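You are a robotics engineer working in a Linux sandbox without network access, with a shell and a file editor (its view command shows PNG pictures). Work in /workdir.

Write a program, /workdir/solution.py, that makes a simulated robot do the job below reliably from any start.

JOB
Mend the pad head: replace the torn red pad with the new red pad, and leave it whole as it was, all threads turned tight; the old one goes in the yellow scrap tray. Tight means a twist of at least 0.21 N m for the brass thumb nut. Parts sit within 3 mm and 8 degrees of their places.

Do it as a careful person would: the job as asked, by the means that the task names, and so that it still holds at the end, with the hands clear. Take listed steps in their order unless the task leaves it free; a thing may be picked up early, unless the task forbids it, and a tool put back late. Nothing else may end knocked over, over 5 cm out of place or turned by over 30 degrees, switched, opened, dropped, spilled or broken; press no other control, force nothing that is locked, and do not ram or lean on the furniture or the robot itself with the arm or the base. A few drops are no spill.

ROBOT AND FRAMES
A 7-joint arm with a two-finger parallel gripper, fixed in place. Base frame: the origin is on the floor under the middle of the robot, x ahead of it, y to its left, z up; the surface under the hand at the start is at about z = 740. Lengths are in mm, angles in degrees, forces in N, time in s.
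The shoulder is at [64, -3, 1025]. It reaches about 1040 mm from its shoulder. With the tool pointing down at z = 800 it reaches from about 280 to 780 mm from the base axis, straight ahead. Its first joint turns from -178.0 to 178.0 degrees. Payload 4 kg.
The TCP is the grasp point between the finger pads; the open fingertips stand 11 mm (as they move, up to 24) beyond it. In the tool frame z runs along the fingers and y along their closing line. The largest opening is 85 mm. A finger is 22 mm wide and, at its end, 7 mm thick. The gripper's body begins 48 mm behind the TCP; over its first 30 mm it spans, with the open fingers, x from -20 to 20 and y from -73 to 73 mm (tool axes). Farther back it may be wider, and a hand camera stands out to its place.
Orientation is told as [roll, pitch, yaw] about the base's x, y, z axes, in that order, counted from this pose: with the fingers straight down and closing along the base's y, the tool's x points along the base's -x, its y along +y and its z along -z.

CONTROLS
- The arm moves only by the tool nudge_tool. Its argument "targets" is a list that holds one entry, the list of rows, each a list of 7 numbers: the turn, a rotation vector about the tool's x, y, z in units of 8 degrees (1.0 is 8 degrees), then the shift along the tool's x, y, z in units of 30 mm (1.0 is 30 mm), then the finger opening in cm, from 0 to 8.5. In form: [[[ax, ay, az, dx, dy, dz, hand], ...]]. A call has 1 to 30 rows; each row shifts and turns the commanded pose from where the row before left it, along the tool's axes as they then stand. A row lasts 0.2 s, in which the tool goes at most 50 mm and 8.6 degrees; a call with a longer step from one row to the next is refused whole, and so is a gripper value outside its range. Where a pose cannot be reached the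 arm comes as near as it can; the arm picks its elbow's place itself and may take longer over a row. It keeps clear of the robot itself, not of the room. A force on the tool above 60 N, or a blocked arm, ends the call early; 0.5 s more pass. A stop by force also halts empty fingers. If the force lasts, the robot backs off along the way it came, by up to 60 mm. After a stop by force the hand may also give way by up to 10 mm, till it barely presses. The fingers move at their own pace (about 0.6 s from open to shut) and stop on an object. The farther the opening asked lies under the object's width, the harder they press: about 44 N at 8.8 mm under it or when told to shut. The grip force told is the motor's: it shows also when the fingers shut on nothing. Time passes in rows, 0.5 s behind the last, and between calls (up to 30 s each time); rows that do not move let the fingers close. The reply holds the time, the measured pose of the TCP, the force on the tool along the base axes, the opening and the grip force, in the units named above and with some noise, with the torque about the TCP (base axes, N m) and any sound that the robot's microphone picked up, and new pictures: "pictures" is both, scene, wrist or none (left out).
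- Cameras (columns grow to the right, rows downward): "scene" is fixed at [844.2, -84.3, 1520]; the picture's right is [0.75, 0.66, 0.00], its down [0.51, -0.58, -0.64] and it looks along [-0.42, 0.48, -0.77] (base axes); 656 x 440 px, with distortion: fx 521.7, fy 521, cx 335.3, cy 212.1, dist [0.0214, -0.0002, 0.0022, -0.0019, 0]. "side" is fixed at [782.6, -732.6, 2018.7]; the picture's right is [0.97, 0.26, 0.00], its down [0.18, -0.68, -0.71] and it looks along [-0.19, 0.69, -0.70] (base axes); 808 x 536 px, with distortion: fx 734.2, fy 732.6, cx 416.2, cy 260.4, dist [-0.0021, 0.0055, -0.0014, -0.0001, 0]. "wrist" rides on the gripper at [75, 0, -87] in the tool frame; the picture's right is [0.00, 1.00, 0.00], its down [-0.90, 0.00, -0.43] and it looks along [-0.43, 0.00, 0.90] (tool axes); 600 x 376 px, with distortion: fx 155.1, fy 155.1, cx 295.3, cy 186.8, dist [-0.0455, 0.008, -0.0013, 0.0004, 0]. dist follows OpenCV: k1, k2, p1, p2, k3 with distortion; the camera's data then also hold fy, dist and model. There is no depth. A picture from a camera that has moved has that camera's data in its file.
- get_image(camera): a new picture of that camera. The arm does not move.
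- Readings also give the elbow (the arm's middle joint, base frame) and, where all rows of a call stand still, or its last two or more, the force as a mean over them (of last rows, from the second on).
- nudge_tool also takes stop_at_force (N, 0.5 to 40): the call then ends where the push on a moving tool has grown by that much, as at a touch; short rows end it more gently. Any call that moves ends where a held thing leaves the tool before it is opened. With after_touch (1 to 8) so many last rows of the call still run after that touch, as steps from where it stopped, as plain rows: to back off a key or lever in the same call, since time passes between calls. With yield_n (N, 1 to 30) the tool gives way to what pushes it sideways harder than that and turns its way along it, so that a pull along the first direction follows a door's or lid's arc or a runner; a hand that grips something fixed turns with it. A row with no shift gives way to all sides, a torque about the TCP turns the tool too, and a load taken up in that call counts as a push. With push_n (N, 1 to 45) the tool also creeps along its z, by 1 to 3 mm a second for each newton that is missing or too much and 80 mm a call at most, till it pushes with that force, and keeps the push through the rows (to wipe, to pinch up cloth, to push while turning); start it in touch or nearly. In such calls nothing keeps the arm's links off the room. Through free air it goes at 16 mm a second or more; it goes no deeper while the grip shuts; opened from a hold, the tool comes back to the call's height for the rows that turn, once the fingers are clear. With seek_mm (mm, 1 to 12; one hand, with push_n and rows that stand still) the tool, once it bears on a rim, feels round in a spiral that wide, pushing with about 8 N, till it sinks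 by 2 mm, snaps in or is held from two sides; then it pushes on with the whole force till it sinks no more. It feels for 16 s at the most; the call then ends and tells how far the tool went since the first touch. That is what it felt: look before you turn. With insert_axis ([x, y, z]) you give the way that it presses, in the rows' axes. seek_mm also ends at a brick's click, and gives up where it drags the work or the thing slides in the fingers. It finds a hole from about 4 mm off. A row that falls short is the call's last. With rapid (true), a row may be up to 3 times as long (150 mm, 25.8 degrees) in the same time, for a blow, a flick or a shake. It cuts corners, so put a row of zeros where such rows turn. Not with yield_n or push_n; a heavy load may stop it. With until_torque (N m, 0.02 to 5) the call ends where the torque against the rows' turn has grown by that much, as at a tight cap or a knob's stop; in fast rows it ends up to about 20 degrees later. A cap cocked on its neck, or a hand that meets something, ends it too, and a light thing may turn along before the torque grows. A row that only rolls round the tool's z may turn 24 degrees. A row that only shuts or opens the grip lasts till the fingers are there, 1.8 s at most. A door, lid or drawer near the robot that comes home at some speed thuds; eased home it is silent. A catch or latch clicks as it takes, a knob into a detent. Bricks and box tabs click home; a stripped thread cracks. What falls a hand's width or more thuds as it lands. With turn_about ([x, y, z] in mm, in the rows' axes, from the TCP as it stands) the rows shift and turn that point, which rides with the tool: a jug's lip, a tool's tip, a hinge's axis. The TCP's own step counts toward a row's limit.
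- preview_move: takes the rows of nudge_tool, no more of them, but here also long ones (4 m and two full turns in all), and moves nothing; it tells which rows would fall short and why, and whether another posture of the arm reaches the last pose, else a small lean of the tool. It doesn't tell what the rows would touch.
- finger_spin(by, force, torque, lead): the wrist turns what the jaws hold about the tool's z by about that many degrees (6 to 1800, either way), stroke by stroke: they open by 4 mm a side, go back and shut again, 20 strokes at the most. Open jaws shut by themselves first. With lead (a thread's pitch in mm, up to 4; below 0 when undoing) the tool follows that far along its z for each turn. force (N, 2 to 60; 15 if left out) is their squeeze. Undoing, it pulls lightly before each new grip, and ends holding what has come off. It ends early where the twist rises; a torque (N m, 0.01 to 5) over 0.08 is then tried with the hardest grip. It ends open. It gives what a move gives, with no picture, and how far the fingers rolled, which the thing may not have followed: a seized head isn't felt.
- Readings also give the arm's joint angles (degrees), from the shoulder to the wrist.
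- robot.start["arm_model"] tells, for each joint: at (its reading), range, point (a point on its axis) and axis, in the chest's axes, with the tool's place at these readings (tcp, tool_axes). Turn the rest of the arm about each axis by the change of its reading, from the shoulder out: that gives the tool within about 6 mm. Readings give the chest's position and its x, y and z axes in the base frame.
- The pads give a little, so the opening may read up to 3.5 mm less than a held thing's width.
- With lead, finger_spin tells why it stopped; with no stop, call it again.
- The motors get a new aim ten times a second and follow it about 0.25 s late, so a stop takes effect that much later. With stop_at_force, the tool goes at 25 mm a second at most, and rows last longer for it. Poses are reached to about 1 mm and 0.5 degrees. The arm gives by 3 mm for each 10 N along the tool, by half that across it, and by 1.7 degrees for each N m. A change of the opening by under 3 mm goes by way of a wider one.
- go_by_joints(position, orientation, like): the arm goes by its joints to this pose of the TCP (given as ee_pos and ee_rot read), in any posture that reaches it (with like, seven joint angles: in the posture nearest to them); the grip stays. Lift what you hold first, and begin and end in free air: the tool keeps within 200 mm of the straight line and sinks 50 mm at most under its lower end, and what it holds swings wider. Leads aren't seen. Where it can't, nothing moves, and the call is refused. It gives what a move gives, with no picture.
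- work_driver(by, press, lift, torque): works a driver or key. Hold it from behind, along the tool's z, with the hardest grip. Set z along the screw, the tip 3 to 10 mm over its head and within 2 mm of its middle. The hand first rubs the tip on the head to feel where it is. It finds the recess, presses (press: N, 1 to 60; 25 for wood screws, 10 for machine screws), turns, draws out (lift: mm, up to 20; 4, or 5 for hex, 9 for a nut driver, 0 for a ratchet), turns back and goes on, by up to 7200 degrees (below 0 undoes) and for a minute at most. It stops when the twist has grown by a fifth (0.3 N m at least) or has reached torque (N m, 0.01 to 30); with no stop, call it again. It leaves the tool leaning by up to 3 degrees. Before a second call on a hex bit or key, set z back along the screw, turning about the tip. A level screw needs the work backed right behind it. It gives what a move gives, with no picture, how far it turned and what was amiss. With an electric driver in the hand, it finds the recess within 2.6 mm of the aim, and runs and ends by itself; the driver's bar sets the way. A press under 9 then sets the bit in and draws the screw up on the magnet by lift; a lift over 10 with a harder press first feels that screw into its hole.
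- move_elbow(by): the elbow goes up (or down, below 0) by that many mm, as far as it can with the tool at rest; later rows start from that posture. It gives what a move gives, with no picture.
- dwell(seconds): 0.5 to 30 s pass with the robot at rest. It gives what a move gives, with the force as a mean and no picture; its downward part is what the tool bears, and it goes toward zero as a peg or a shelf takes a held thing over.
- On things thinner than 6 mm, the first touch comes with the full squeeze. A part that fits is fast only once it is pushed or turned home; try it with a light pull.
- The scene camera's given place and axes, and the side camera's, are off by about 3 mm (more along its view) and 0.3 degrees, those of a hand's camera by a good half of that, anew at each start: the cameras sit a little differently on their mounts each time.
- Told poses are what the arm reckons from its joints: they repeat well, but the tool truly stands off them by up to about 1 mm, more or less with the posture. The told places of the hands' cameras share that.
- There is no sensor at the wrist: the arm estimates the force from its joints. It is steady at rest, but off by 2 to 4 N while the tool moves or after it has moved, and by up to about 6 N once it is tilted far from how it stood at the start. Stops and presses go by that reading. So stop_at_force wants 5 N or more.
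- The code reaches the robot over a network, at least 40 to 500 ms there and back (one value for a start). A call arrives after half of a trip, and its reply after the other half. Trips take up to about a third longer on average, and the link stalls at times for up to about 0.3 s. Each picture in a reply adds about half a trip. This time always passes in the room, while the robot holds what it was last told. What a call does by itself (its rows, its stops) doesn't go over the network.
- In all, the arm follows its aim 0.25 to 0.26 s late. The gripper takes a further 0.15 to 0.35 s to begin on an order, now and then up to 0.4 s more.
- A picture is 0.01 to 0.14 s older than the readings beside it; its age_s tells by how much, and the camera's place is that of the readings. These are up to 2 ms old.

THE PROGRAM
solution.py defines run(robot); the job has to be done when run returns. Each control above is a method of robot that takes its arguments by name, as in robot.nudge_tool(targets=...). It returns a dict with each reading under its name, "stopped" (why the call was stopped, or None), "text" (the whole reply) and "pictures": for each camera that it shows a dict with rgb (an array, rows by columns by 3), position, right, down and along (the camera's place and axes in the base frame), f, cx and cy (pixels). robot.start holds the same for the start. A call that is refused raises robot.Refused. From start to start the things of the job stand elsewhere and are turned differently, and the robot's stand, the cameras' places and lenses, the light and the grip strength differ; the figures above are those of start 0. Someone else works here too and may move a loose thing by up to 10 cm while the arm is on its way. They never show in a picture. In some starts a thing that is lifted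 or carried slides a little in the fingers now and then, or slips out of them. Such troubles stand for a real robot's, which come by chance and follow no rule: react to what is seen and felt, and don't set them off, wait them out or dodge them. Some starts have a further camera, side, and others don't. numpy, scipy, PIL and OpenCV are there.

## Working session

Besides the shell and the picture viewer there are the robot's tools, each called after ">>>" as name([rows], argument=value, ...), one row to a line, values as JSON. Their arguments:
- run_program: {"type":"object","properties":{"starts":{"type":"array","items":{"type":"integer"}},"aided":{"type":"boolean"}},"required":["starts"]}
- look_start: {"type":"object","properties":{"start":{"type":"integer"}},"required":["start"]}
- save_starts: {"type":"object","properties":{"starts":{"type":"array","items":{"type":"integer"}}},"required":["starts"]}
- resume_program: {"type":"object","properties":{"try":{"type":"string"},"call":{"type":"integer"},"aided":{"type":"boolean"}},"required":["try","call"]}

Start 0 reads:
time_s: 0.0
ee_pos: [323.8, 343.7, 1078.0]
ee_rot: [0.0, 0.0, 0.0]
ft_force: [0.0, 0.0, 0.0]
wrist_torque: [0.0, 0.0, 0.0]
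width: 85.3
grip_force: 0.0
joint angles: [52.3, 16.7, 0.0, 80.6, 0.0, 82.7, 127.7]
elbow: [138.0, 93.0, 1428.1]
chest position: [0.1, -0.0, 1024.9]
chest axes: [[1.0, 0.0004, 0.0], [-0.0004, 1.0, 0.0], [0.0, 0.0, 1.0]]
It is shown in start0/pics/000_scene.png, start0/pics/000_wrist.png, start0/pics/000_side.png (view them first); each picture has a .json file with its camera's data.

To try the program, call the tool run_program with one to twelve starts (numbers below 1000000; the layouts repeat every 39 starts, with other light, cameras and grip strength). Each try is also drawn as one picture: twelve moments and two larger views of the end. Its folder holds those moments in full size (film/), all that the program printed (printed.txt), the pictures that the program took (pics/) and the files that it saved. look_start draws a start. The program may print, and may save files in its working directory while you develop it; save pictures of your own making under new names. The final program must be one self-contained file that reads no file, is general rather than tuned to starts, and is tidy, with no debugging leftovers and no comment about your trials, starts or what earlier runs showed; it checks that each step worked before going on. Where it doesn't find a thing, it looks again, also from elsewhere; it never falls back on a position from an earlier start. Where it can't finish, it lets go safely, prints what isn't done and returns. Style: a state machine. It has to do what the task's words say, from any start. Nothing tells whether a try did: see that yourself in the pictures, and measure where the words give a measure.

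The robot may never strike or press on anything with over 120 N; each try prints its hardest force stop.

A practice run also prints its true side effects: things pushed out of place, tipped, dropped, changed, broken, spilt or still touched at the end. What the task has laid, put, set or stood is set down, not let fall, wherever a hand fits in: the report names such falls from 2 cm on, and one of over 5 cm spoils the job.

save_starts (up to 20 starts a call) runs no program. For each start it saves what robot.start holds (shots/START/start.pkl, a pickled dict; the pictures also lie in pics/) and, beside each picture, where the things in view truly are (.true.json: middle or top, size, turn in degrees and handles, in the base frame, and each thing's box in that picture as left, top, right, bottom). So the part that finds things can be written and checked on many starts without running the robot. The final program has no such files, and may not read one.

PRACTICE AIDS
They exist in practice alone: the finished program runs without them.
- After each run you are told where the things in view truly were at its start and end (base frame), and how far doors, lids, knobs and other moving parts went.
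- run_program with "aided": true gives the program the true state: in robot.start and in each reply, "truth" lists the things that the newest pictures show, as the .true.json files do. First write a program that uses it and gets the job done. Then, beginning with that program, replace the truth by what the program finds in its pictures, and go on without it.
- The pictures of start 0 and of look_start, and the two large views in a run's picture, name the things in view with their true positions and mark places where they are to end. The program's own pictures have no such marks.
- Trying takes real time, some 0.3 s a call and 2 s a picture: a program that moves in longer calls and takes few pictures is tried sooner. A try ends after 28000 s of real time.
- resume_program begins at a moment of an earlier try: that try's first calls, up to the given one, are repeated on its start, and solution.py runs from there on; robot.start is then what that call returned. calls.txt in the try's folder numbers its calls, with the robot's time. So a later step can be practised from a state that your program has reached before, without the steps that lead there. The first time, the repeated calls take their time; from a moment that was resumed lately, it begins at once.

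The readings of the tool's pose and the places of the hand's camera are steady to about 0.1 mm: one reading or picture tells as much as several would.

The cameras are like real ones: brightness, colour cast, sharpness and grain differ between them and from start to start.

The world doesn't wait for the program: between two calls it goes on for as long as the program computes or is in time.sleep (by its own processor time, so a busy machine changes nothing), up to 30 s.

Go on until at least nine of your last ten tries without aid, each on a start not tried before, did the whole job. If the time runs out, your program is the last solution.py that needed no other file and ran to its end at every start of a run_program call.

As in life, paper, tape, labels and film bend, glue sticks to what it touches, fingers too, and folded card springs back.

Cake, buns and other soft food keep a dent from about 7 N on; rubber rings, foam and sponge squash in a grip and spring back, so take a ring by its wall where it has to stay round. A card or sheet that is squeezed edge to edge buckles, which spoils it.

```bash
cd /workdir; ls -laR . | head -50; cat start0/pics/*.json; nproc; free -g; python3 -c "import cv2, scipy, numpy; print(cv2.__version__, scipy.__version__, numpy.__version__)"
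```

```text
.:
total 16
drwxr-xr-x  4 agent agent 4096 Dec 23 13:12 .
drwxr-xr-x 22 root  root  4096 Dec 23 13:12 ..
drwxr-xr-x  2 agent agent 4096 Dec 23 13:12 pics
drwxr-xr-x  3 agent agent 4096 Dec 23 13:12 start0

./pics:
total 8
drwxr-xr-x 2 agent agent 4096 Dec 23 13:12 .
drwxr-xr-x 4 agent agent 4096 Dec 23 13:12 ..

./start0:
total 12
drwxr-xr-x 3 agent agent 4096 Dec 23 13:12 .
drwxr-xr-x 4 agent agent 4096 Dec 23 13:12 ..
drwxr-xr-x 2 agent agent 4096 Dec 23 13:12 pics

./start0/pics:
total 1344
drwxr-xr-x 2 agent agent   4096 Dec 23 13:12 .
drwxr-xr-x 3 agent agent   4096 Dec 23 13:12 ..
-rw-r--r-- 1 agent agent    274 Jan  1  1970 000_scene.json
-rw-r--r-- 1 agent agent 429804 Jan  1  1970 000_scene.png
-rw-r--r-- 1 agent agent    275 Jan  1  1970 000_side.json
-rw-r--r-- 1 agent agent 589511 Jan  1  1970 000_side.png
-rw-r--r-- 1 agent agent    270 Jan  1  1970 000_wrist.json
-rw-r--r-- 1 agent agent 334241 Jan  1  1970 000_wrist.png
{"position": [844.2, -84.3, 1520.0], "right": [0.7488, 0.6627, 0.0], "down": [0.5095, -0.5757, -0.6395], "along": [-0.4238, 0.4789, -0.7688], "f": 521.7, "cx": 335.3, "cy": 212.1, "fy": 521.0, "dist": [0.0214, -0.0002, 0.0022, -0.0019, 0], "model": "radial", "age_s": 0.039}{"position": [782.6, -732.6, 2018.7], "right": [0.9653, 0.261, 0.0], "down": [0.1837, -0.6797, -0.7101], "along": [-0.1853, 0.6855, -0.7041], "f": 734.2, "cx": 416.2, "cy": 260.4, "fy": 732.6, "dist": [-0.0021, 0.0055, -0.0014, -0.0001, 0], "model": "radial", "age_s": 0.042}{"position": [247.8, 343.2, 1165.5], "right": [-0.0016, 1.0, -0.0002], "down": [0.902, 0.0014, 0.4317], "along": [0.4317, 0.0006, -0.902], "f": 155.1, "cx": 295.3, "cy": 186.8, "fy": 155.1, "dist": [-0.0455, 0.008, -0.0013, 0.0004, 0], "model": "radial", "age_s": 0.024}2
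               total        used        free      shared  buff/cache   available
Mem:               3           0           3           0           0           3
Swap:              0           0           0
4.12.0 1.16.1 2.3.5
```

View /workdir/start0/pics/000_scene.png

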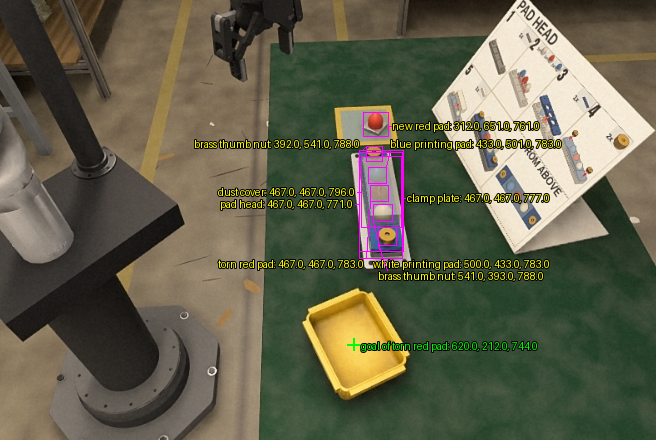

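View /workdir/start0/pics/000_wrist.png

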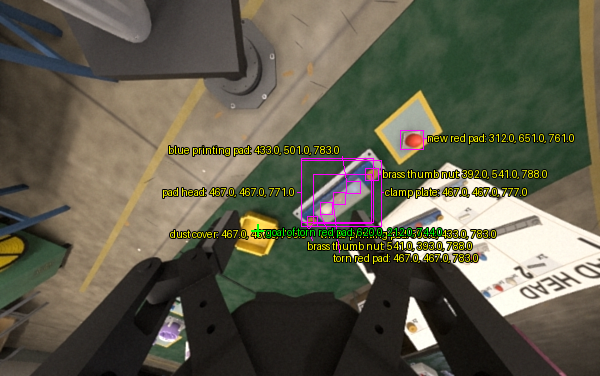

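View /workdir/start0/pics/000_side.png

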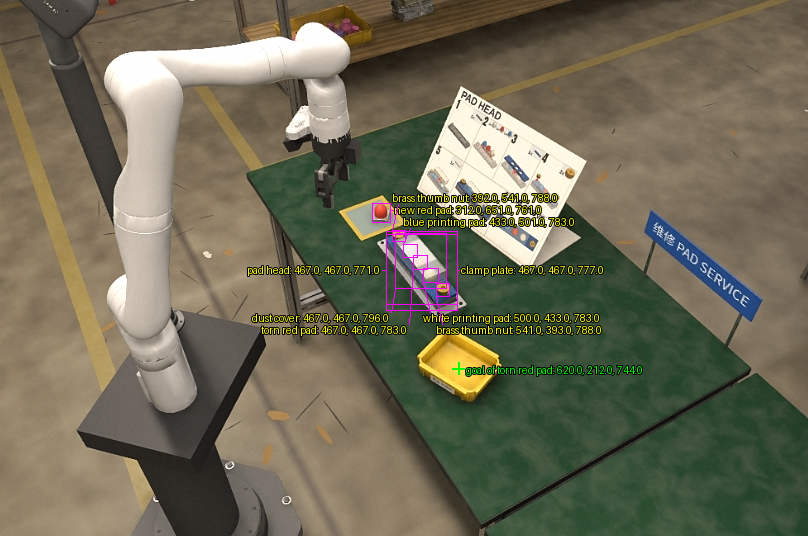

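>>> save_starts(starts=[0,1,2,3,4,5,6,7,8,9,10,11,12,13,14,15,16,17,18,19])

```text
shots/0: start.pkl, pics/000_scene.true.json, pics/000_wrist.true.json, pics/000_side.true.json
shots/1: start.pkl, pics/000_scene.true.json, pics/000_wrist.true.json, pics/000_side.true.json
shots/2: start.pkl, pics/000_scene.true.json, pics/000_wrist.true.json, pics/000_side.true.json
shots/3: start.pkl, pics/000_scene.true.json, pics/000_wrist.true.json, pics/000_side.true.json
shots/4: start.pkl, pics/000_scene.true.json, pics/000_wrist.true.json, pics/000_side.true.json
shots/5: start.pkl, pics/000_scene.true.json, pics/000_wrist.true.json, pics/000_side.true.json
shots/6: start.pkl, pics/000_scene.true.json, pics/000_wrist.true.json, pics/000_side.true.json
shots/7: start.pkl, pics/000_scene.true.json, pics/000_wrist.true.json, pics/000_side.true.json
shots/8: start.pkl, pics/000_scene.true.json, pics/000_wrist.true.json, pics/000_side.true.json
shots/9: start.pkl, pics/000_scene.true.json, pics/000_wrist.true.json, pics/000_side.true.json
shots/10: start.pkl, pics/000_scene.true.json, pics/000_wrist.true.json, pics/000_side.true.json
shots/11: start.pkl, pics/000_scene.true.json, pics/000_wrist.true.json, pics/000_side.true.json
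shots/12: start.pkl, pics/000_scene.true.json, pics/000_wrist.true.json, pics/000_side.true.json
shots/13: start.pkl, pics/000_scene.true.json, pics/000_wrist.true.json, pics/000_side.true.json
shots/14: start.pkl, pics/000_scene.true.json, pics/000_wrist.true.json, pics/000_side.true.json
shots/15: start.pkl, pics/000_scene.true.json, pics/000_wrist.true.json, pics/000_side.true.json
shots/16: start.pkl, pics/000_scene.true.json, pics/000_wrist.true.json, pics/000_side.true.json
shots/17: start.pkl, pics/000_scene.true.json, pics/000_wrist.true.json, pics/000_side.true.json
shots/18: start.pkl, pics/000_scene.true.json, pics/000_wrist.true.json, pics/000_side.true.json
shots/19: start.pkl, pics/000_scene.true.json, pics/000_wrist.true.json, pics/000_side.true.json
```

```bash
cd /workdir; ls -R shots | head -30; cat shots/0/pics/*scene.true.json
```

```text
shots:
0
1
10
11
12
13
14
15
16
17
18
19
2
3
4
5
6
7
8
9

shots/0:
pics
start.pkl

shots/0/pics:
000_scene.json
000_scene.png
000_scene.true.json
{"time_s": 0.0, "things": [{"name": "blue printing pad", "centre": [433.0, 501.0, 783.0], "size": [42.0, 42.0, 43.0], "yaw": -45.0, "tilt": 0, "foot_top_z": [762.0, 805.0], "box": [368, 167, 386, 183]}, {"name": "new red pad", "centre": [312.0, 651.0, 761.0], "size": [42.0, 42.0, 43.0], "yaw": -171.0, "tilt": 0, "foot_top_z": [740.0, 783.0], "box": [363, 112, 388, 136]}, {"name": "white printing pad", "centre": [500.0, 433.0, 783.0], "size": [42.0, 42.0, 43.0], "yaw": -45.0, "tilt": 0, "foot_top_z": [762.0, 805.0], "box": [373, 204, 392, 221]}, {"name": "clamp plate", "centre": [467.0, 467.0, 777.0], "size": [246.0, 56.0, 12.0], "yaw": -45.0, "tilt": 0, "foot_top_z": [771.0, 783.0], "box": [359, 150, 403, 251]}, {"name": "dust cover", "centre": [467.0, 467.0, 796.0], "size":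 [150.0, 56.0, 32.0], "yaw": -45.0, "tilt": 0, "foot_top_z": [780.0, 812.0], "box": [361, 156, 401, 227]}, {"name": "brass thumb nut", "centre": [392.0, 541.0, 788.0], "size": [30.0, 30.0, 16.0], "yaw": -45.0, "tilt": 0, "foot_top_z": [780.0, 796.0], "box": [366, 146, 382, 161]}, {"name": "brass thumb nut", "centre": [541.0, 393.0, 788.0], "size": [30.0, 30.0, 16.0], "yaw": -45.0, "tilt": 0, "foot_top_z": [780.0, 796.0], "box": [378, 227, 396, 245]}, {"name": "torn red pad", "centre": [467.0, 467.0, 783.0], "size": [42.0, 42.0, 43.0], "yaw": -45.0, "tilt": 0, "foot_top_z": [762.0, 805.0], "box": [370, 185, 388, 201]}, {"name": "yellow scrap tray", "top": [620.0, 212.0, 744.0], "size": [124.0, 94.0], "yaw": -23.0}, {"name": "pad head", "centre": [467.0, 467.0, 771.0], "size": [246.0, 56.0, 44.0], "yaw": -45.0, "tilt": 0, "foot_top_z": [749.0, 793.0], "box": [359, 152, 402, 258]}]}
```

>>> save_starts(starts=[20,21,22,23,24,25,26,27,28,29,30,31,32,33,34,35,36,37,38])

```text
shots/20: start.pkl, pics/000_scene.true.json, pics/000_wrist.true.json, pics/000_side.true.json
shots/21: start.pkl, pics/000_scene.true.json, pics/000_wrist.true.json, pics/000_side.true.json
shots/22: start.pkl, pics/000_scene.true.json, pics/000_wrist.true.json, pics/000_side.true.json
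shots/23: start.pkl, pics/000_scene.true.json, pics/000_wrist.true.json, pics/000_side.true.json
shots/24: start.pkl, pics/000_scene.true.json, pics/000_wrist.true.json, pics/000_side.true.json
shots/25: start.pkl, pics/000_scene.true.json, pics/000_wrist.true.json, pics/000_side.true.json
shots/26: start.pkl, pics/000_scene.true.json, pics/000_wrist.true.json, pics/000_side.true.json
shots/27: start.pkl, pics/000_scene.true.json, pics/000_wrist.true.json, pics/000_side.true.json
shots/28: start.pkl, pics/000_scene.true.json, pics/000_wrist.true.json, pics/000_side.true.json
shots/29: start.pkl, pics/000_scene.true.json, pics/000_wrist.true.json, pics/000_side.true.json
shots/30: start.pkl, pics/000_scene.true.json, pics/000_wrist.true.json, pics/000_side.true.json
shots/31: start.pkl, pics/000_scene.true.json, pics/000_wrist.true.json, pics/000_side.true.json
shots/32: start.pkl, pics/000_scene.true.json, pics/000_wrist.true.json, pics/000_side.true.json
shots/33: start.pkl, pics/000_scene.true.json, pics/000_wrist.true.json, pics/000_side.true.json
shots/34: start.pkl, pics/000_scene.true.json, pics/000_wrist.true.json, pics/000_side.true.json
shots/35: start.pkl, pics/000_scene.true.json, pics/000_wrist.true.json, pics/000_side.true.json
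shots/36: start.pkl, pics/000_scene.true.json, pics/000_wrist.true.json, pics/000_side.true.json
shots/37: start.pkl, pics/000_scene.true.json, pics/000_wrist.true.json, pics/000_side.true.json
shots/38: start.pkl, pics/000_scene.true.json, pics/000_wrist.true.json, pics/000_side.true.json
```

```bash
cd /workdir; cat > dump.py <<'E'
import pickle, json, glob, numpy as np
s=pickle.load(open('shots/0/start.pkl','rb'))
for k,v in s.items():
    if k=='pictures':
        for c,p in v.items(): print(c,{a:(b if a!='rgb' else b.shape) for a,b in p.items()})
    else: print(k,v)
for i in range(39):
    s=pickle.load(open(f'shots/{i}/start.pkl','rb'))
    print('---',i,s['ee_pos'],s['ee_rot'],[ (c,p['rgb'].shape[:2],p['f'],p['position']) for c,p in s['pictures'].items()])
    t={}
    for f in glob.glob(f'shots/{i}/pics/*.true.json'):
        for th in json.load(open(f))['things']:
            t[(th['name'],tuple(th.get('centre',th.get('top'))))]=th
    for k in sorted(t):
        th=t[k]; print('   ',k,th['size'],th['yaw'],th.get('foot_top_z'))
E
python3 dump.py > dump.txt; head -120 dump.txt
```

```text
stopped None
text time_s: 0.0
ee_pos: [323.8, 343.7, 1078.0]
ee_rot: [0.0, 0.0, 0.0]
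ft_force: [0.0, 0.0, 0.0]
wrist_torque: [0.0, 0.0, 0.0]
width: 85.3
grip_force: 0.0
joint angles: [52.3, 16.7, 0.0, 80.6, 0.0, 82.7, 127.7]
elbow: [138.0, 93.0, 1428.1]
chest position: [0.1, -0.0, 1024.9]
chest axes: [[1.0, 0.0004, 0.0], [-0.0004, 1.0, 0.0], [0.0, 0.0, 1.0]]
time_s 0.0
ee_pos [323.8, 343.7, 1078.0]
ee_rot [0.0, 0.0, 0.0]
ft_force [0.0, 0.0, 0.0]
wrist_torque [0.0, 0.0, 0.0]
width 85.3
grip_force 0.0
joint angles [52.3, 16.7, 0.0, 80.6, 0.0, 82.7, 127.7]
elbow [138.0, 93.0, 1428.1]
chest position [0.1, -0.0, 1024.9]
chest axes [[1.0, 0.0004, 0.0], [-0.0004, 1.0, 0.0], [0.0, 0.0, 1.0]]
scene {'position': array([ 844.2,  -84.3, 1520. ]), 'right': array([0.7488, 0.6627, 0.    ]), 'down': array([ 0.5095, -0.5757, -0.6395]), 'along': array([-0.4238,  0.4789, -0.7688]), 'f': 521.7, 'cx': 335.3, 'cy': 212.1, 'fy': 521.0, 'dist': array([ 0.0214, -0.0002,  0.0022, -0.0019,  0.    ]), 'model': 'radial', 'age_s': 0.039, 'rgb': (440, 656, 3)}
wrist {'position': array([ 247.8,  343.2, 1165.5]), 'right': array([-1.6e-03,  1.0e+00, -2.0e-04]), 'down': array([0.902 , 0.0014, 0.4317]), 'along': array([ 4.317e-01,  6.000e-04, -9.020e-01]), 'f': 155.1, 'cx': 295.3, 'cy': 186.8, 'fy': 155.1, 'dist': array([-0.0455,  0.008 , -0.0013,  0.0004,  0.    ]), 'model': 'radial', 'age_s': 0.024, 'rgb': (376, 600, 3)}
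side {'position': array([ 782.6, -732.6, 2018.7]), 'right': array([0.9653, 0.261 , 0.    ]), 'down': array([ 0.1837, -0.6797, -0.7101]), 'along': array([-0.1853,  0.6855, -0.7041]), 'f': 734.2, 'cx': 416.2, 'cy': 260.4, 'fy': 732.6, 'dist': array([-0.0021,  0.0055, -0.0014, -0.0001,  0.    ]), 'model': 'radial', 'age_s': 0.042, 'rgb': (536, 808, 3)}
arm_model {'at': [52.26, 16.74, -0.03, 80.57, 0.0, 82.68, 127.73], 'range': [[-175.0, 175.0], [-126.0, 126.0], [-175.0, 175.0], [2.0, 145.0], [-175.0, 175.0], [-117.0, 117.0], [-175.0, 175.0]], 'point': [[60.0, 0.0, -128.4], [64.2, -3.3, 0.0], [106.4, 40.7, 201.5], [138.4, 92.6, 402.9], [259.8, 260.0, 376.4], [324.0, 343.2, 362.9], [323.8, 343.4, 195.5]], 'axis': [[0.0, 0.0, 1.0], [-0.7908, 0.6121, 0.0], [-0.1763, -0.2278, -0.9576], [-0.7911, 0.6117, 0.0002], [-0.6067, -0.7847, 0.1273], [-0.7911, 0.6117, 0.0001], [0.0, -0.0001, 1.0]], 'slides': [False, False, False, False, False, False, False], 'tcp': [323.8, 343.4, 53.4], 'tool_axes': [[-1.0, -0.0004, 0.0], [-0.0004, 1.0, 0.0001], [0.0, 0.0001, -1.0]]}
--- 0 [323.8, 343.7, 1078.0] [0.0, 0.0, 0.0] [('scene', (440, 656), 521.7, array([ 844.2,  -84.3, 1520. ])), ('wrist', (376, 600), 155.1, array([ 247.8,  343.2, 1165.5])), ('side', (536, 808), 734.2, array([ 782.6, -732.6, 2018.7]))]
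    ('blue printing pad', (433.0, 501.0, 783.0)) [42.0, 42.0, 43.0] -45.0 [762.0, 805.0]
    ('brass thumb nut', (392.0, 541.0, 788.0)) [30.0, 30.0, 16.0] -45.0 [780.0, 796.0]
    ('brass thumb nut', (541.0, 393.0, 788.0)) [30.0, 30.0, 16.0] -45.0 [780.0, 796.0]
    ('clamp plate', (467.0, 467.0, 777.0)) [246.0, 56.0, 12.0] -45.0 [771.0, 783.0]
    ('dust cover', (467.0, 467.0, 796.0)) [150.0, 56.0, 32.0] -45.0 [780.0, 812.0]
    ('new red pad', (312.0, 651.0, 761.0)) [42.0, 42.0, 43.0] -171.0 [740.0, 783.0]
    ('pad head', (467.0, 467.0, 771.0)) [246.0, 56.0, 44.0] -45.0 [749.0, 793.0]
    ('torn red pad', (467.0, 467.0, 783.0)) [42.0, 42.0, 43.0] -45.0 [762.0, 805.0]
    ('white printing pad', (500.0, 433.0, 783.0)) [42.0, 42.0, 43.0] -45.0 [762.0, 805.0]
    ('yellow scrap tray', (620.0, 212.0, 744.0)) [124.0, 94.0] -23.0 None
--- 1 [522.2, 70.6, 989.9] [0.0, 0.0, 0.0] [('scene', (440, 656), 547.4, array([-101.6,  452.1, 1354. ])), ('wrist', (376, 600), 155.1, array([ 446.3,   70.7, 1077.1])), ('side', (536, 808), 658.1, array([1031.9, -248. , 1354. ]))]
    ('blue printing pad', (574.0, 430.0, 783.0)) [42.0, 42.0, 43.0] -45.0 [762.0, 805.0]
    ('brass thumb nut', (534.0, 470.0, 788.0)) [30.0, 30.0, 16.0] -45.0 [780.0, 796.0]
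    ('brass thumb nut', (682.0, 322.0, 788.0)) [30.0, 30.0, 16.0] -45.0 [780.0, 796.0]
    ('clamp plate', (608.0, 396.0, 777.0)) [246.0, 56.0, 12.0] -45.0 [771.0, 783.0]
    ('dust cover', (608.0, 396.0, 796.0)) [150.0, 56.0, 32.0] -45.0 [780.0, 812.0]
    ('new red pad', (375.0, 461.0, 761.0)) [42.0, 42.0, 43.0] -174.0 [740.0, 783.0]
    ('pad head', (608.0, 396.0, 771.0)) [246.0, 56.0, 44.0] -45.0 [749.0, 793.0]
    ('scrap tray', (733.0, 168.0, 760.0)) [140.0, 110.0, 40.0] -11.0 [740.0, 780.0]
    ('torn red pad', (608.0, 396.0, 783.0)) [42.0, 42.0, 43.0] -45.0 [762.0, 805.0]
    ('white printing pad', (642.0, 362.0, 783.0)) [42.0, 42.0, 43.0] -45.0 [762.0, 805.0]
    ('yellow scrap tray', (733.0, 168.0, 744.0)) [124.0, 94.0] -11.0 None
--- 2 [412.9, 236.1, 1089.1] [0.0, 0.0, 0.1] [('scene', (440, 656), 604.8, array([-594. ,  730.3, 2014.7])), ('wrist', (376, 600), 155.1, array([ 338. ,  235.5, 1176.7])), ('side', (536, 808), 608.4, array([-102.2,  573.5, 1467.8]))]
    ('blue printing pad', (468.0, 465.0, 783.0)) [42.0, 42.0, 43.0] -45.0 [762.0, 805.0]
    ('brass thumb nut', (428.0, 506.0, 788.0)) [30.0, 30.0, 16.0] -45.0 [780.0, 796.0]
    ('brass thumb nut', (576.0, 357.0, 788.0)) [30.0, 30.0, 16.0] -45.0 [780.0, 796.0]
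    ('clamp plate', (502.0, 432.0, 777.0)) [246.0, 56.0, 12.0] -45.0 [771.0, 783.0]
    ('dust cover', (502.0, 432.0, 796.0)) [150.0, 56.0, 32.0] -45.0 [780.0, 812.0]
    ('new red pad', (312.0, 597.0, 761.0)) [42.0, 42.0, 43.0] 1.0 [740.0, 783.0]
    ('pad head', (502.0, 432.0, 771.0)) [246.0, 56.0, 44.0] -45.0 [749.0, 793.0]
    ('scrap tray', (700.0, 252.0, 760.0)) [140.0, 110.0, 40.0] -65.0 [740.0, 780.0]
    ('torn red pad', (502.0, 432.0, 783.0)) [42.0, 42.0, 43.0] -45.0 [762.0, 805.0]
    ('white printing pad', (536.0, 398.0, 783.0)) [42.0, 42.0, 43.0] -45.0 [762.0, 805.0]
    ('yellow scrap tray', (700.0, 252.0, 744.0)) [124.0, 94.0] -65.0 None
--- 3 [520.5, 258.9, 990.8] [0.1, -0.1, 0.0] [('scene', (440, 656), 574.7, array([ -44.9,  522.6, 1577.1])), ('wrist', (376, 600), 155.1, array([ 444.8,  259.4, 1078. ])), ('side', (536, 808), 734.2, array([ 917.1, -301.5, 1785.6]))]
    ('blue printing pad', (468.0, 465.0, 783.0)) [42.0, 42.0, 43.0] -45.0 [762.0, 805.0]
    ('brass thumb nut', (428.0, 506.0, 788.0)) [30.0, 30.0, 16.0] -45.0 [780.0, 796.0]
    ('brass thumb nut', (576.0, 357.0, 788.0)) [30.0, 30.0, 16.0] -45.0 [780.0, 796.0]
    ('clamp plate', (502.0, 432.0, 777.0)) [246.0, 56.0, 12.0] -45.0 [771.0, 783.0]
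    ('dust cover', (502.0, 432.0, 796.0)) [150.0, 56.0, 32.0] -45.0 [780.0, 812.0]
    ('leaflet', (696.0, 620.0, 873.0)) [420.0, 193.0, 265.0] -36.0 [740.0, 1005.0]
    ('new red pad', (324.0, 672.0, 761.0)) [42.0, 42.0, 43.0] 96.0 [740.0, 783.0]
    ('pad head', (502.0, 432.0, 771.0)) [246.0, 56.0, 44.0] -45.0 [749.0, 793.0]
    ('scrap tray', (674.0, 226.0, 760.0)) [140.0, 110.0, 40.0] -51.0 [740.0, 780.0]
    ('torn red pad', (502.0, 432.0, 783.0)) [42.0, 42.0, 43.0] -45.0 [762.0, 805.0]
    ('white printing pad', (536.0, 398.0, 783.0)) [42.0, 42.0, 43.0] -45.0 [762.0, 805.0]
    ('yellow scrap tray', (674.0, 226.0, 744.0)) [124.0, 94.0] -51.0 None
--- 4 [398.9, 288.0, 1077.6] [0.0, 0.0, 0.0] [('scene', (440, 656), 604.8, array([-430.6, 1005.6, 1563.9])), ('wrist', (376, 600), 155.1, array([ 324.5,  288.4, 1165. ])), ('side', (536, 808), 734.2, array([ 326.8, -241.4, 1378.2]))]
    ('blue printing pad', (397.0, 536.0, 783.0)) [42.0, 42.0, 43.0] -45.0 [762.0, 805.0]
    ('brass thumb nut', (357.0, 576.0, 788.0)) [30.0, 30.0, 16.0] -45.0 [780.0, 796.0]
    ('brass thumb nut', (506.0, 428.0, 788.0)) [30.0, 30.0, 16.0] -45.0 [780.0, 796.0]
    ('clamp plate', (431.0, 502.0, 777.0)) [246.0, 56.0, 12.0] -45.0 [771.0, 783.0]
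    ('dust cover', (431.0, 502.0, 796.0)) [150.0, 56.0, 32.0] -45.0 [780.0, 812.0]
    ('new red pad', (281.0, 672.0, 761.0)) [42.0, 42.0, 43.0] 47.0 [740.0, 783.0]
    ('pad head', (431.0, 502.0, 771.0)) [246.0, 56.0, 44.0] -45.0 [749.0, 793.0]
    ('scrap tray', (687.0, 395.0, 760.0)) [140.0, 110.0, 40.0] -35.0 [740.0, 780.0]
    ('torn red pad', (431.0, 502.0, 783.0)) [42.0, 42.0, 43.0] -45.0 [762.0, 805.0]
    ('white printing pad', (465.0, 468.0, 783.0)) [42.0, 42.0, 43.0] -45.0 [762.0, 805.0]
    ('yellow scrap tray', (687.0, 395.0, 744.0)) [124.0, 94.0] -35.0 None
--- 5 [220.2, 403.7, 1091.9] [0.0, 0.0, 0.0] [('scene', (440, 656), 465.6, array([ 714.9, -274.2, 1528.7])), ('wrist', (376, 600), 155.1, array([ 145.3,  402.9, 1179. ])), ('side', (536, 808), 734.2, array([ 1089.5, -1004.5,  1682.4]))]
    ('blue printing pad', (433.0, 359.0, 783.0)) [42.0, 42.0, 43.0] -45.0 [762.0, 805.0]
    ('brass thumb nut', (392.0, 400.0, 788.0)) [30.0, 30.0, 16.0] -45.0 [780.0, 796.0]
    ('brass thumb nut', (541.0, 251.0, 788.0)) [30.0, 30.0, 16.0] -45.0 [780.0, 796.0]
    ('clamp plate', (467.0, 325.0, 777.0)) [246.0, 56.0, 12.0] -45.0 [771.0, 783.0]
    ('dust cover', (467.0, 325.0, 796.0)) [150.0, 56.0, 32.0] -45.0 [780.0, 812.0]
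    ('new red pad', (283.0, 378.0, 761.0)) [42.0, 42.0, 43.0] 98.0 [740.0, 783.0]
    ('pad head', (467.0, 325.0, 771.0)) [246.0, 56.0, 44.0] -45.0 [749.0, 793.0]
    ('torn red pad', (467.0, 325.0, 783.0)) [42.0, 42.0, 43.0] -45.0 [762.0, 805.0]
    ('white printing pad', (501.0, 292.0, 783.0)) [42.0, 42.0, 43.0] -45.0 [762.0, 805.0]
    ('yellow scrap tray', (658.0, 80.0, 744.0)) [124.0, 94.0] -35.0 None
--- 6 [108.2, 446.8, 1036.2] [0.0, 0.0, 0.1] [('scene', (440, 656), 504.4, array([ 814.4, -150.2, 1508. ])), ('wrist', (376, 600), 155.1, array([  33.5,  447.2, 1123.7])), ('side', (536, 808), 734.2, array([ 688.8, -785.7, 2011. ]))]
    ('blue printing pad', (433.0, 430.0, 783.0)) [42.0, 42.0, 43.0] -45.0 [762.0, 805.0]
    ('brass thumb nut', (392.0, 470.0, 788.0)) [30.0, 30.0, 16.0] -45.0 [780.0, 796.0]
    ('brass thumb nut', (541.0, 322.0, 788.0)) [30.0, 30.0, 16.0] -45.0 [780.0, 796.0]
    ('clamp plate', (467.0, 396.0, 777.0)) [246.0, 56.0, 12.0] -45.0 [771.0, 783.0]
    ('dust cover', (467.0, 396.0, 796.0)) [150.0, 56.0, 32.0] -45.0 [780.0, 812.0]
    ('new red pad', (339.0, 307.0, 761.0)) [42.0, 42.0, 43.0] 51.0 [740.0, 783.0]
    ('torn red pad', (467.0, 396.0, 783.0)) [42.0, 42.0, 43.0] -45.0 [762.0, 805.0]
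    ('white printing pad', (500.0, 362.0, 783.0)) [42.0, 42.0, 43.0] -45.0 [762.0, 805.0]
    ('yellow scrap tray', (704.0, 241.0, 744.0)) [124.0, 94.0] -62.0 None
--- 7 [350.5, 355.8, 1028.3] [0.1, 0.0, 0.1] [('scene', (440, 656), 604.8, array([-245.5,  759.8, 1382.1])), ('wrist', (376, 600), 155.1, array([ 275.3,  354.9, 1115.7])), ('side', (536, 808), 734.2, array([ 464.2, -412. , 1402.2]))]
    ('blue printing pad', (362.0, 430.0, 783.0)) [42.0, 42.0, 43.0] -45.0 [762.0, 805.0]
    ('brass thumb nut', (322.0, 470.0, 788.0)) [30.0, 30.0, 16.0] -45.0 [780.0, 796.0]
    ('brass thumb nut', (470.0, 322.0, 788.0)) [30.0, 30.0, 16.0] -45.0 [780.0, 796.0]
    ('clamp plate', (396.0, 396.0, 777.0)) [246.0, 56.0, 12.0] -45.0 [771.0, 783.0]
    ('dust cover', (396.0, 396.0, 796.0)) [150.0, 56.0, 32.0] -45.0 [780.0, 812.0]
    ('leaflet', (547.0, 663.0, 873.0)) [420.0, 193.0, 265.0] -51.0 [740.0, 1005.0]
    ('new red pad', (388.0, 553.0, 761.0)) [42.0, 42.0, 43.0] 65.0 [740.0, 783.0]
    ('pad head', (396.0, 396.0, 771.0)) [246.0, 56.0, 44.0] -45.0 [749.0, 793.0]
    ('scrap tray', (463.0, 138.0, 760.0)) [140.0, 110.0, 40.0] -39.0 [740.0, 780.0]
    ('torn red pad', (396.0, 396.0, 783.0)) [42.0, 42.0, 43.0] -45.0 [762.0, 805.0]
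    ('white printing pad', (430.0, 362.0, 783.0)) [42.0, 42.0, 43.0] -45.0 [762.0, 805.0]
```

```bash
cd /workdir; cat > dump2.py <<'E'
import pickle, json, glob, numpy as np
for i in range(39):
    s=pickle.load(open(f'shots/{i}/start.pkl','rb'))
    t={}
    for f in glob.glob(f'shots/{i}/pics/*.true.json'):
        for th in json.load(open(f))['things']:
            t[th['name']]=th
    def g(n):
        if n not in t: return '-'
        th=t[n]; c=th.get('centre',th.get('top')); return f"({c[0]:.0f},{c[1]:.0f},{c[2]:.0f};{th['yaw']:.0f})"
    print(i,[round(x) for x in s['ee_pos']],'plate',g('clamp plate'),'torn',g('torn red pad'),'blue',g('blue printing pad'),'new',g('new red pad'),'tray',g('yellow scrap tray'),'leaf',g('leaflet'),[n for n in t if n not in ('clamp plate','torn red pad','blue printing pad','new red pad','yellow scrap tray','leaflet','scrap tray','pad head','white printing pad','dust cover','brass thumb nut')], list(s['pictures'])[2:])
E
python3 dump2.py
python3 - <<'E'
import pickle, cv2, numpy as np
for cam in ['scene','wrist']:
  for b in range(0,39,12):
    ims=[]
    for i in range(b,min(b+12,39)):
        s=pickle.load(open(f'/workdir/shots/{i}/start.pkl','rb'))
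        im=cv2.resize(s['pictures'][cam]['rgb'][:,:,::-1],(600,400)).copy()
        cv2.putText(im,str(i),(5,25),0,1,(0,255,255),2)
        ims.append(im)
    while len(ims)<12: ims.append(ims[0]*0)
    cv2.imwrite(f'/workdir/pics/m_{cam}_{b}.jpg',np.vstack([np.hstack(ims[k:k+3]) for k in range(0,12,3)]))
E
```

```text
0 [324, 344, 1078] plate (467,467,777;-45) torn (467,467,783;-45) blue (433,501,783;-45) new (312,651,761;-171) tray (620,212,744;-23) leaf - [] ['side']
1 [522, 71, 990] plate (608,396,777;-45) torn (608,396,783;-45) blue (574,430,783;-45) new (375,461,761;-174) tray (733,168,744;-11) leaf - [] ['side']
2 [413, 236, 1089] plate (502,432,777;-45) torn (502,432,783;-45) blue (468,465,783;-45) new (312,597,761;1) tray (700,252,744;-65) leaf - [] ['side']
3 [520, 259, 991] plate (502,432,777;-45) torn (502,432,783;-45) blue (468,465,783;-45) new (324,672,761;96) tray (674,226,744;-51) leaf (696,620,873;-36) [] ['side']
4 [399, 288, 1078] plate (431,502,777;-45) torn (431,502,783;-45) blue (397,536,783;-45) new (281,672,761;47) tray (687,395,744;-35) leaf - [] ['side']
5 [220, 404, 1092] plate (467,325,777;-45) torn (467,325,783;-45) blue (433,359,783;-45) new (283,378,761;98) tray (658,80,744;-35) leaf - [] ['side']
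6 [108, 447, 1036] plate (467,396,777;-45) torn (467,396,783;-45) blue (433,430,783;-45) new (339,307,761;51) tray (704,241,744;-62) leaf - [] ['side']
7 [350, 356, 1028] plate (396,396,777;-45) torn (396,396,783;-45) blue (362,430,783;-45) new (388,553,761;65) tray (463,138,744;-39) leaf (547,663,873;-51) [] ['side']
8 [369, 274, 1083] plate (573,432,777;-45) torn (573,432,783;-45) blue (539,465,783;-45) new (454,402,761;100) tray (777,228,744;-59) leaf - [] ['side']
9 [453, 77, 1051] plate (573,432,777;-45) torn (573,432,783;-45) blue (539,465,783;-45) new (682,455,761;-125) tray (748,251,744;-67) leaf - [] ['side']
10 [470, -55, 1048] plate (573,361,777;-45) torn (573,361,783;-45) blue (539,395,783;-45) new (430,594,761;-21) tray (704,91,744;-26) leaf - [] ['side']
11 [290, 356, 1096] plate (537,396,777;-45) torn (537,396,783;-45) blue (503,430,783;-45) new (603,455,761;142) tray (661,145,744;-58) leaf - [] ['side']
12 [185, 400, 1012] plate (467,396,777;-45) torn (467,396,783;-45) blue (433,430,783;-45) new (276,560,761;-7) tray (609,207,744;-62) leaf (467,624,873;-46) [] ['side']
13 [509, 166, 1024] plate (502,361,777;-45) torn (502,361,783;-45) blue (468,395,783;-45) new (330,490,761;-11) tray (757,273,744;-29) leaf - [] ['side']
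14 [187, 400, 1077] plate (361,502,777;-45) torn (361,502,783;-45) blue (327,536,783;-45) new (354,670,761;-91) tray (622,362,744;-60) leaf - [] ['side']
15 [273, 352, 995] plate (467,467,777;-45) torn (467,467,783;-45) blue (433,501,783;-45) new (203,563,761;56) tray (604,206,744;-45) leaf - [] ['side']
16 [343, 384, 1018] plate (502,431,777;-45) torn (502,431,783;-45) blue (468,465,783;-45) new (314,519,761;-166) tray (703,196,744;-67) leaf (532,654,873;-47) [] ['side']
17 [459, 26, 1038] plate (502,432,777;-45) torn (502,432,783;-45) blue (468,465,783;-45) new (355,572,761;-21) tray (681,244,744;-60) leaf - [] ['side']
18 [302, 382, 1017] plate (431,502,777;-45) torn (431,502,783;-45) blue (397,536,783;-45) new (303,465,761;-151) tray (616,273,744;-35) leaf - [] ['side']
19 [170, 427, 1012] plate (467,325,777;-45) torn (467,325,783;-45) blue (433,359,783;-45) new (274,365,761;-63) tray (696,190,744;-38) leaf - [] ['side']
20 [388, 248, 1078] plate (502,502,777;-45) torn (502,502,783;-45) blue (468,536,783;-45) new (403,693,761;-100) tray (695,267,744;-56) leaf - [] ['side']
21 [459, 27, 1048] plate (537,467,777;-45) torn (537,467,783;-45) blue (503,501,783;-45) new (516,598,761;144) tray (732,272,744;-19) leaf - [] ['side']
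22 [303, 346, 1044] plate (537,396,777;-45) torn (537,396,783;-45) blue (503,430,783;-45) new (434,656,761;-159) tray (789,221,744;-22) leaf - [] ['side']
23 [452, 86, 1097] plate (467,325,777;-45) torn (467,325,783;-45) blue (433,359,783;-45) new (201,396,761;-164) tray (618,93,744;-16) leaf - [] ['side']
24 [452, 304, 1050] plate (467,396,777;-45) torn (467,396,783;-45) blue (433,430,783;-45) new (462,206,761;-34) tray (658,153,744;-63) leaf (555,633,873;-45) [] ['side']
25 [139, 438, 1066] plate (537,467,777;-45) torn (537,467,783;-45) blue (503,501,783;-45) new (381,456,761;-16) tray (690,253,744;-65) leaf - [] ['side']
26 [432, 189, 1082] plate (466,538,777;-45) torn (466,538,783;-45) blue (433,572,783;-45) new (249,675,761;-90) tray (711,447,744;-36) leaf - [] ['side']
27 [43, 438, 1020] plate (467,467,777;-45) torn (467,467,783;-45) blue (433,501,783;-45) new (282,468,761;-8) tray (698,348,744;-9) leaf - [] ['side']
28 [284, 362, 1052] plate (573,431,777;-45) torn (573,431,783;-45) blue (539,465,783;-45) new (395,580,761;13) tray (680,213,744;-55) leaf - [] ['side']
29 [289, 358, 1086] plate (467,467,777;-45) torn (467,467,783;-45) blue (433,501,783;-45) new (148,611,761;12) tray (592,213,744;-37) leaf - [] ['side']
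30 [387, 248, 1090] plate (431,431,777;-45) torn (431,431,783;-45) blue (397,465,783;-45) new (338,323,761;-43) tray (446,253,744;-41) leaf - [] ['side']
31 [150, 410, 1036] plate (537,467,777;-45) torn (537,467,783;-45) blue (503,501,783;-45) new (327,761,761;-171) tray (669,272,744;-55) leaf - [] ['side']
32 [284, 362, 1022] plate (573,431,777;-45) torn (573,431,783;-45) blue (539,465,783;-45) new (388,476,761;-14) tray (774,244,744;-72) leaf - [] ['side']
33 [346, 355, 1013] plate (466,538,777;-45) torn (466,538,783;-45) blue (433,572,783;-45) new (334,730,761;172) tray (547,294,744;-53) leaf - [] ['side']
34 [245, 398, 991] plate (467,325,777;-45) torn (467,325,783;-45) blue (433,359,783;-45) new (444,212,761;105) tray (600,71,744;-64) leaf (625,512,873;-33) [] ['side']
35 [374, 268, 1073] plate (537,325,777;-45) torn (537,325,783;-45) blue (503,359,783;-45) new (346,456,761;-39) tray (725,101,744;-41) leaf (543,553,873;-39) [] ['side']
36 [447, 309, 1041] plate (467,325,777;-45) torn (467,325,783;-45) blue (433,359,783;-45) new (219,339,761;111) tray (652,105,744;-75) leaf (554,555,873;-30) [] ['side']
37 [490, 81, 1042] plate (396,467,777;-45) torn (396,467,783;-45) blue (362,501,783;-45) new (298,433,761;-106) tray (500,194,744;-66) leaf - [] ['side']
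38 [-2, 460, 1000] plate (396,467,777;-45) torn (396,467,783;-45) blue (362,501,783;-45) new (232,479,761;111) tray (536,249,744;-57) leaf - [] ['side']
```

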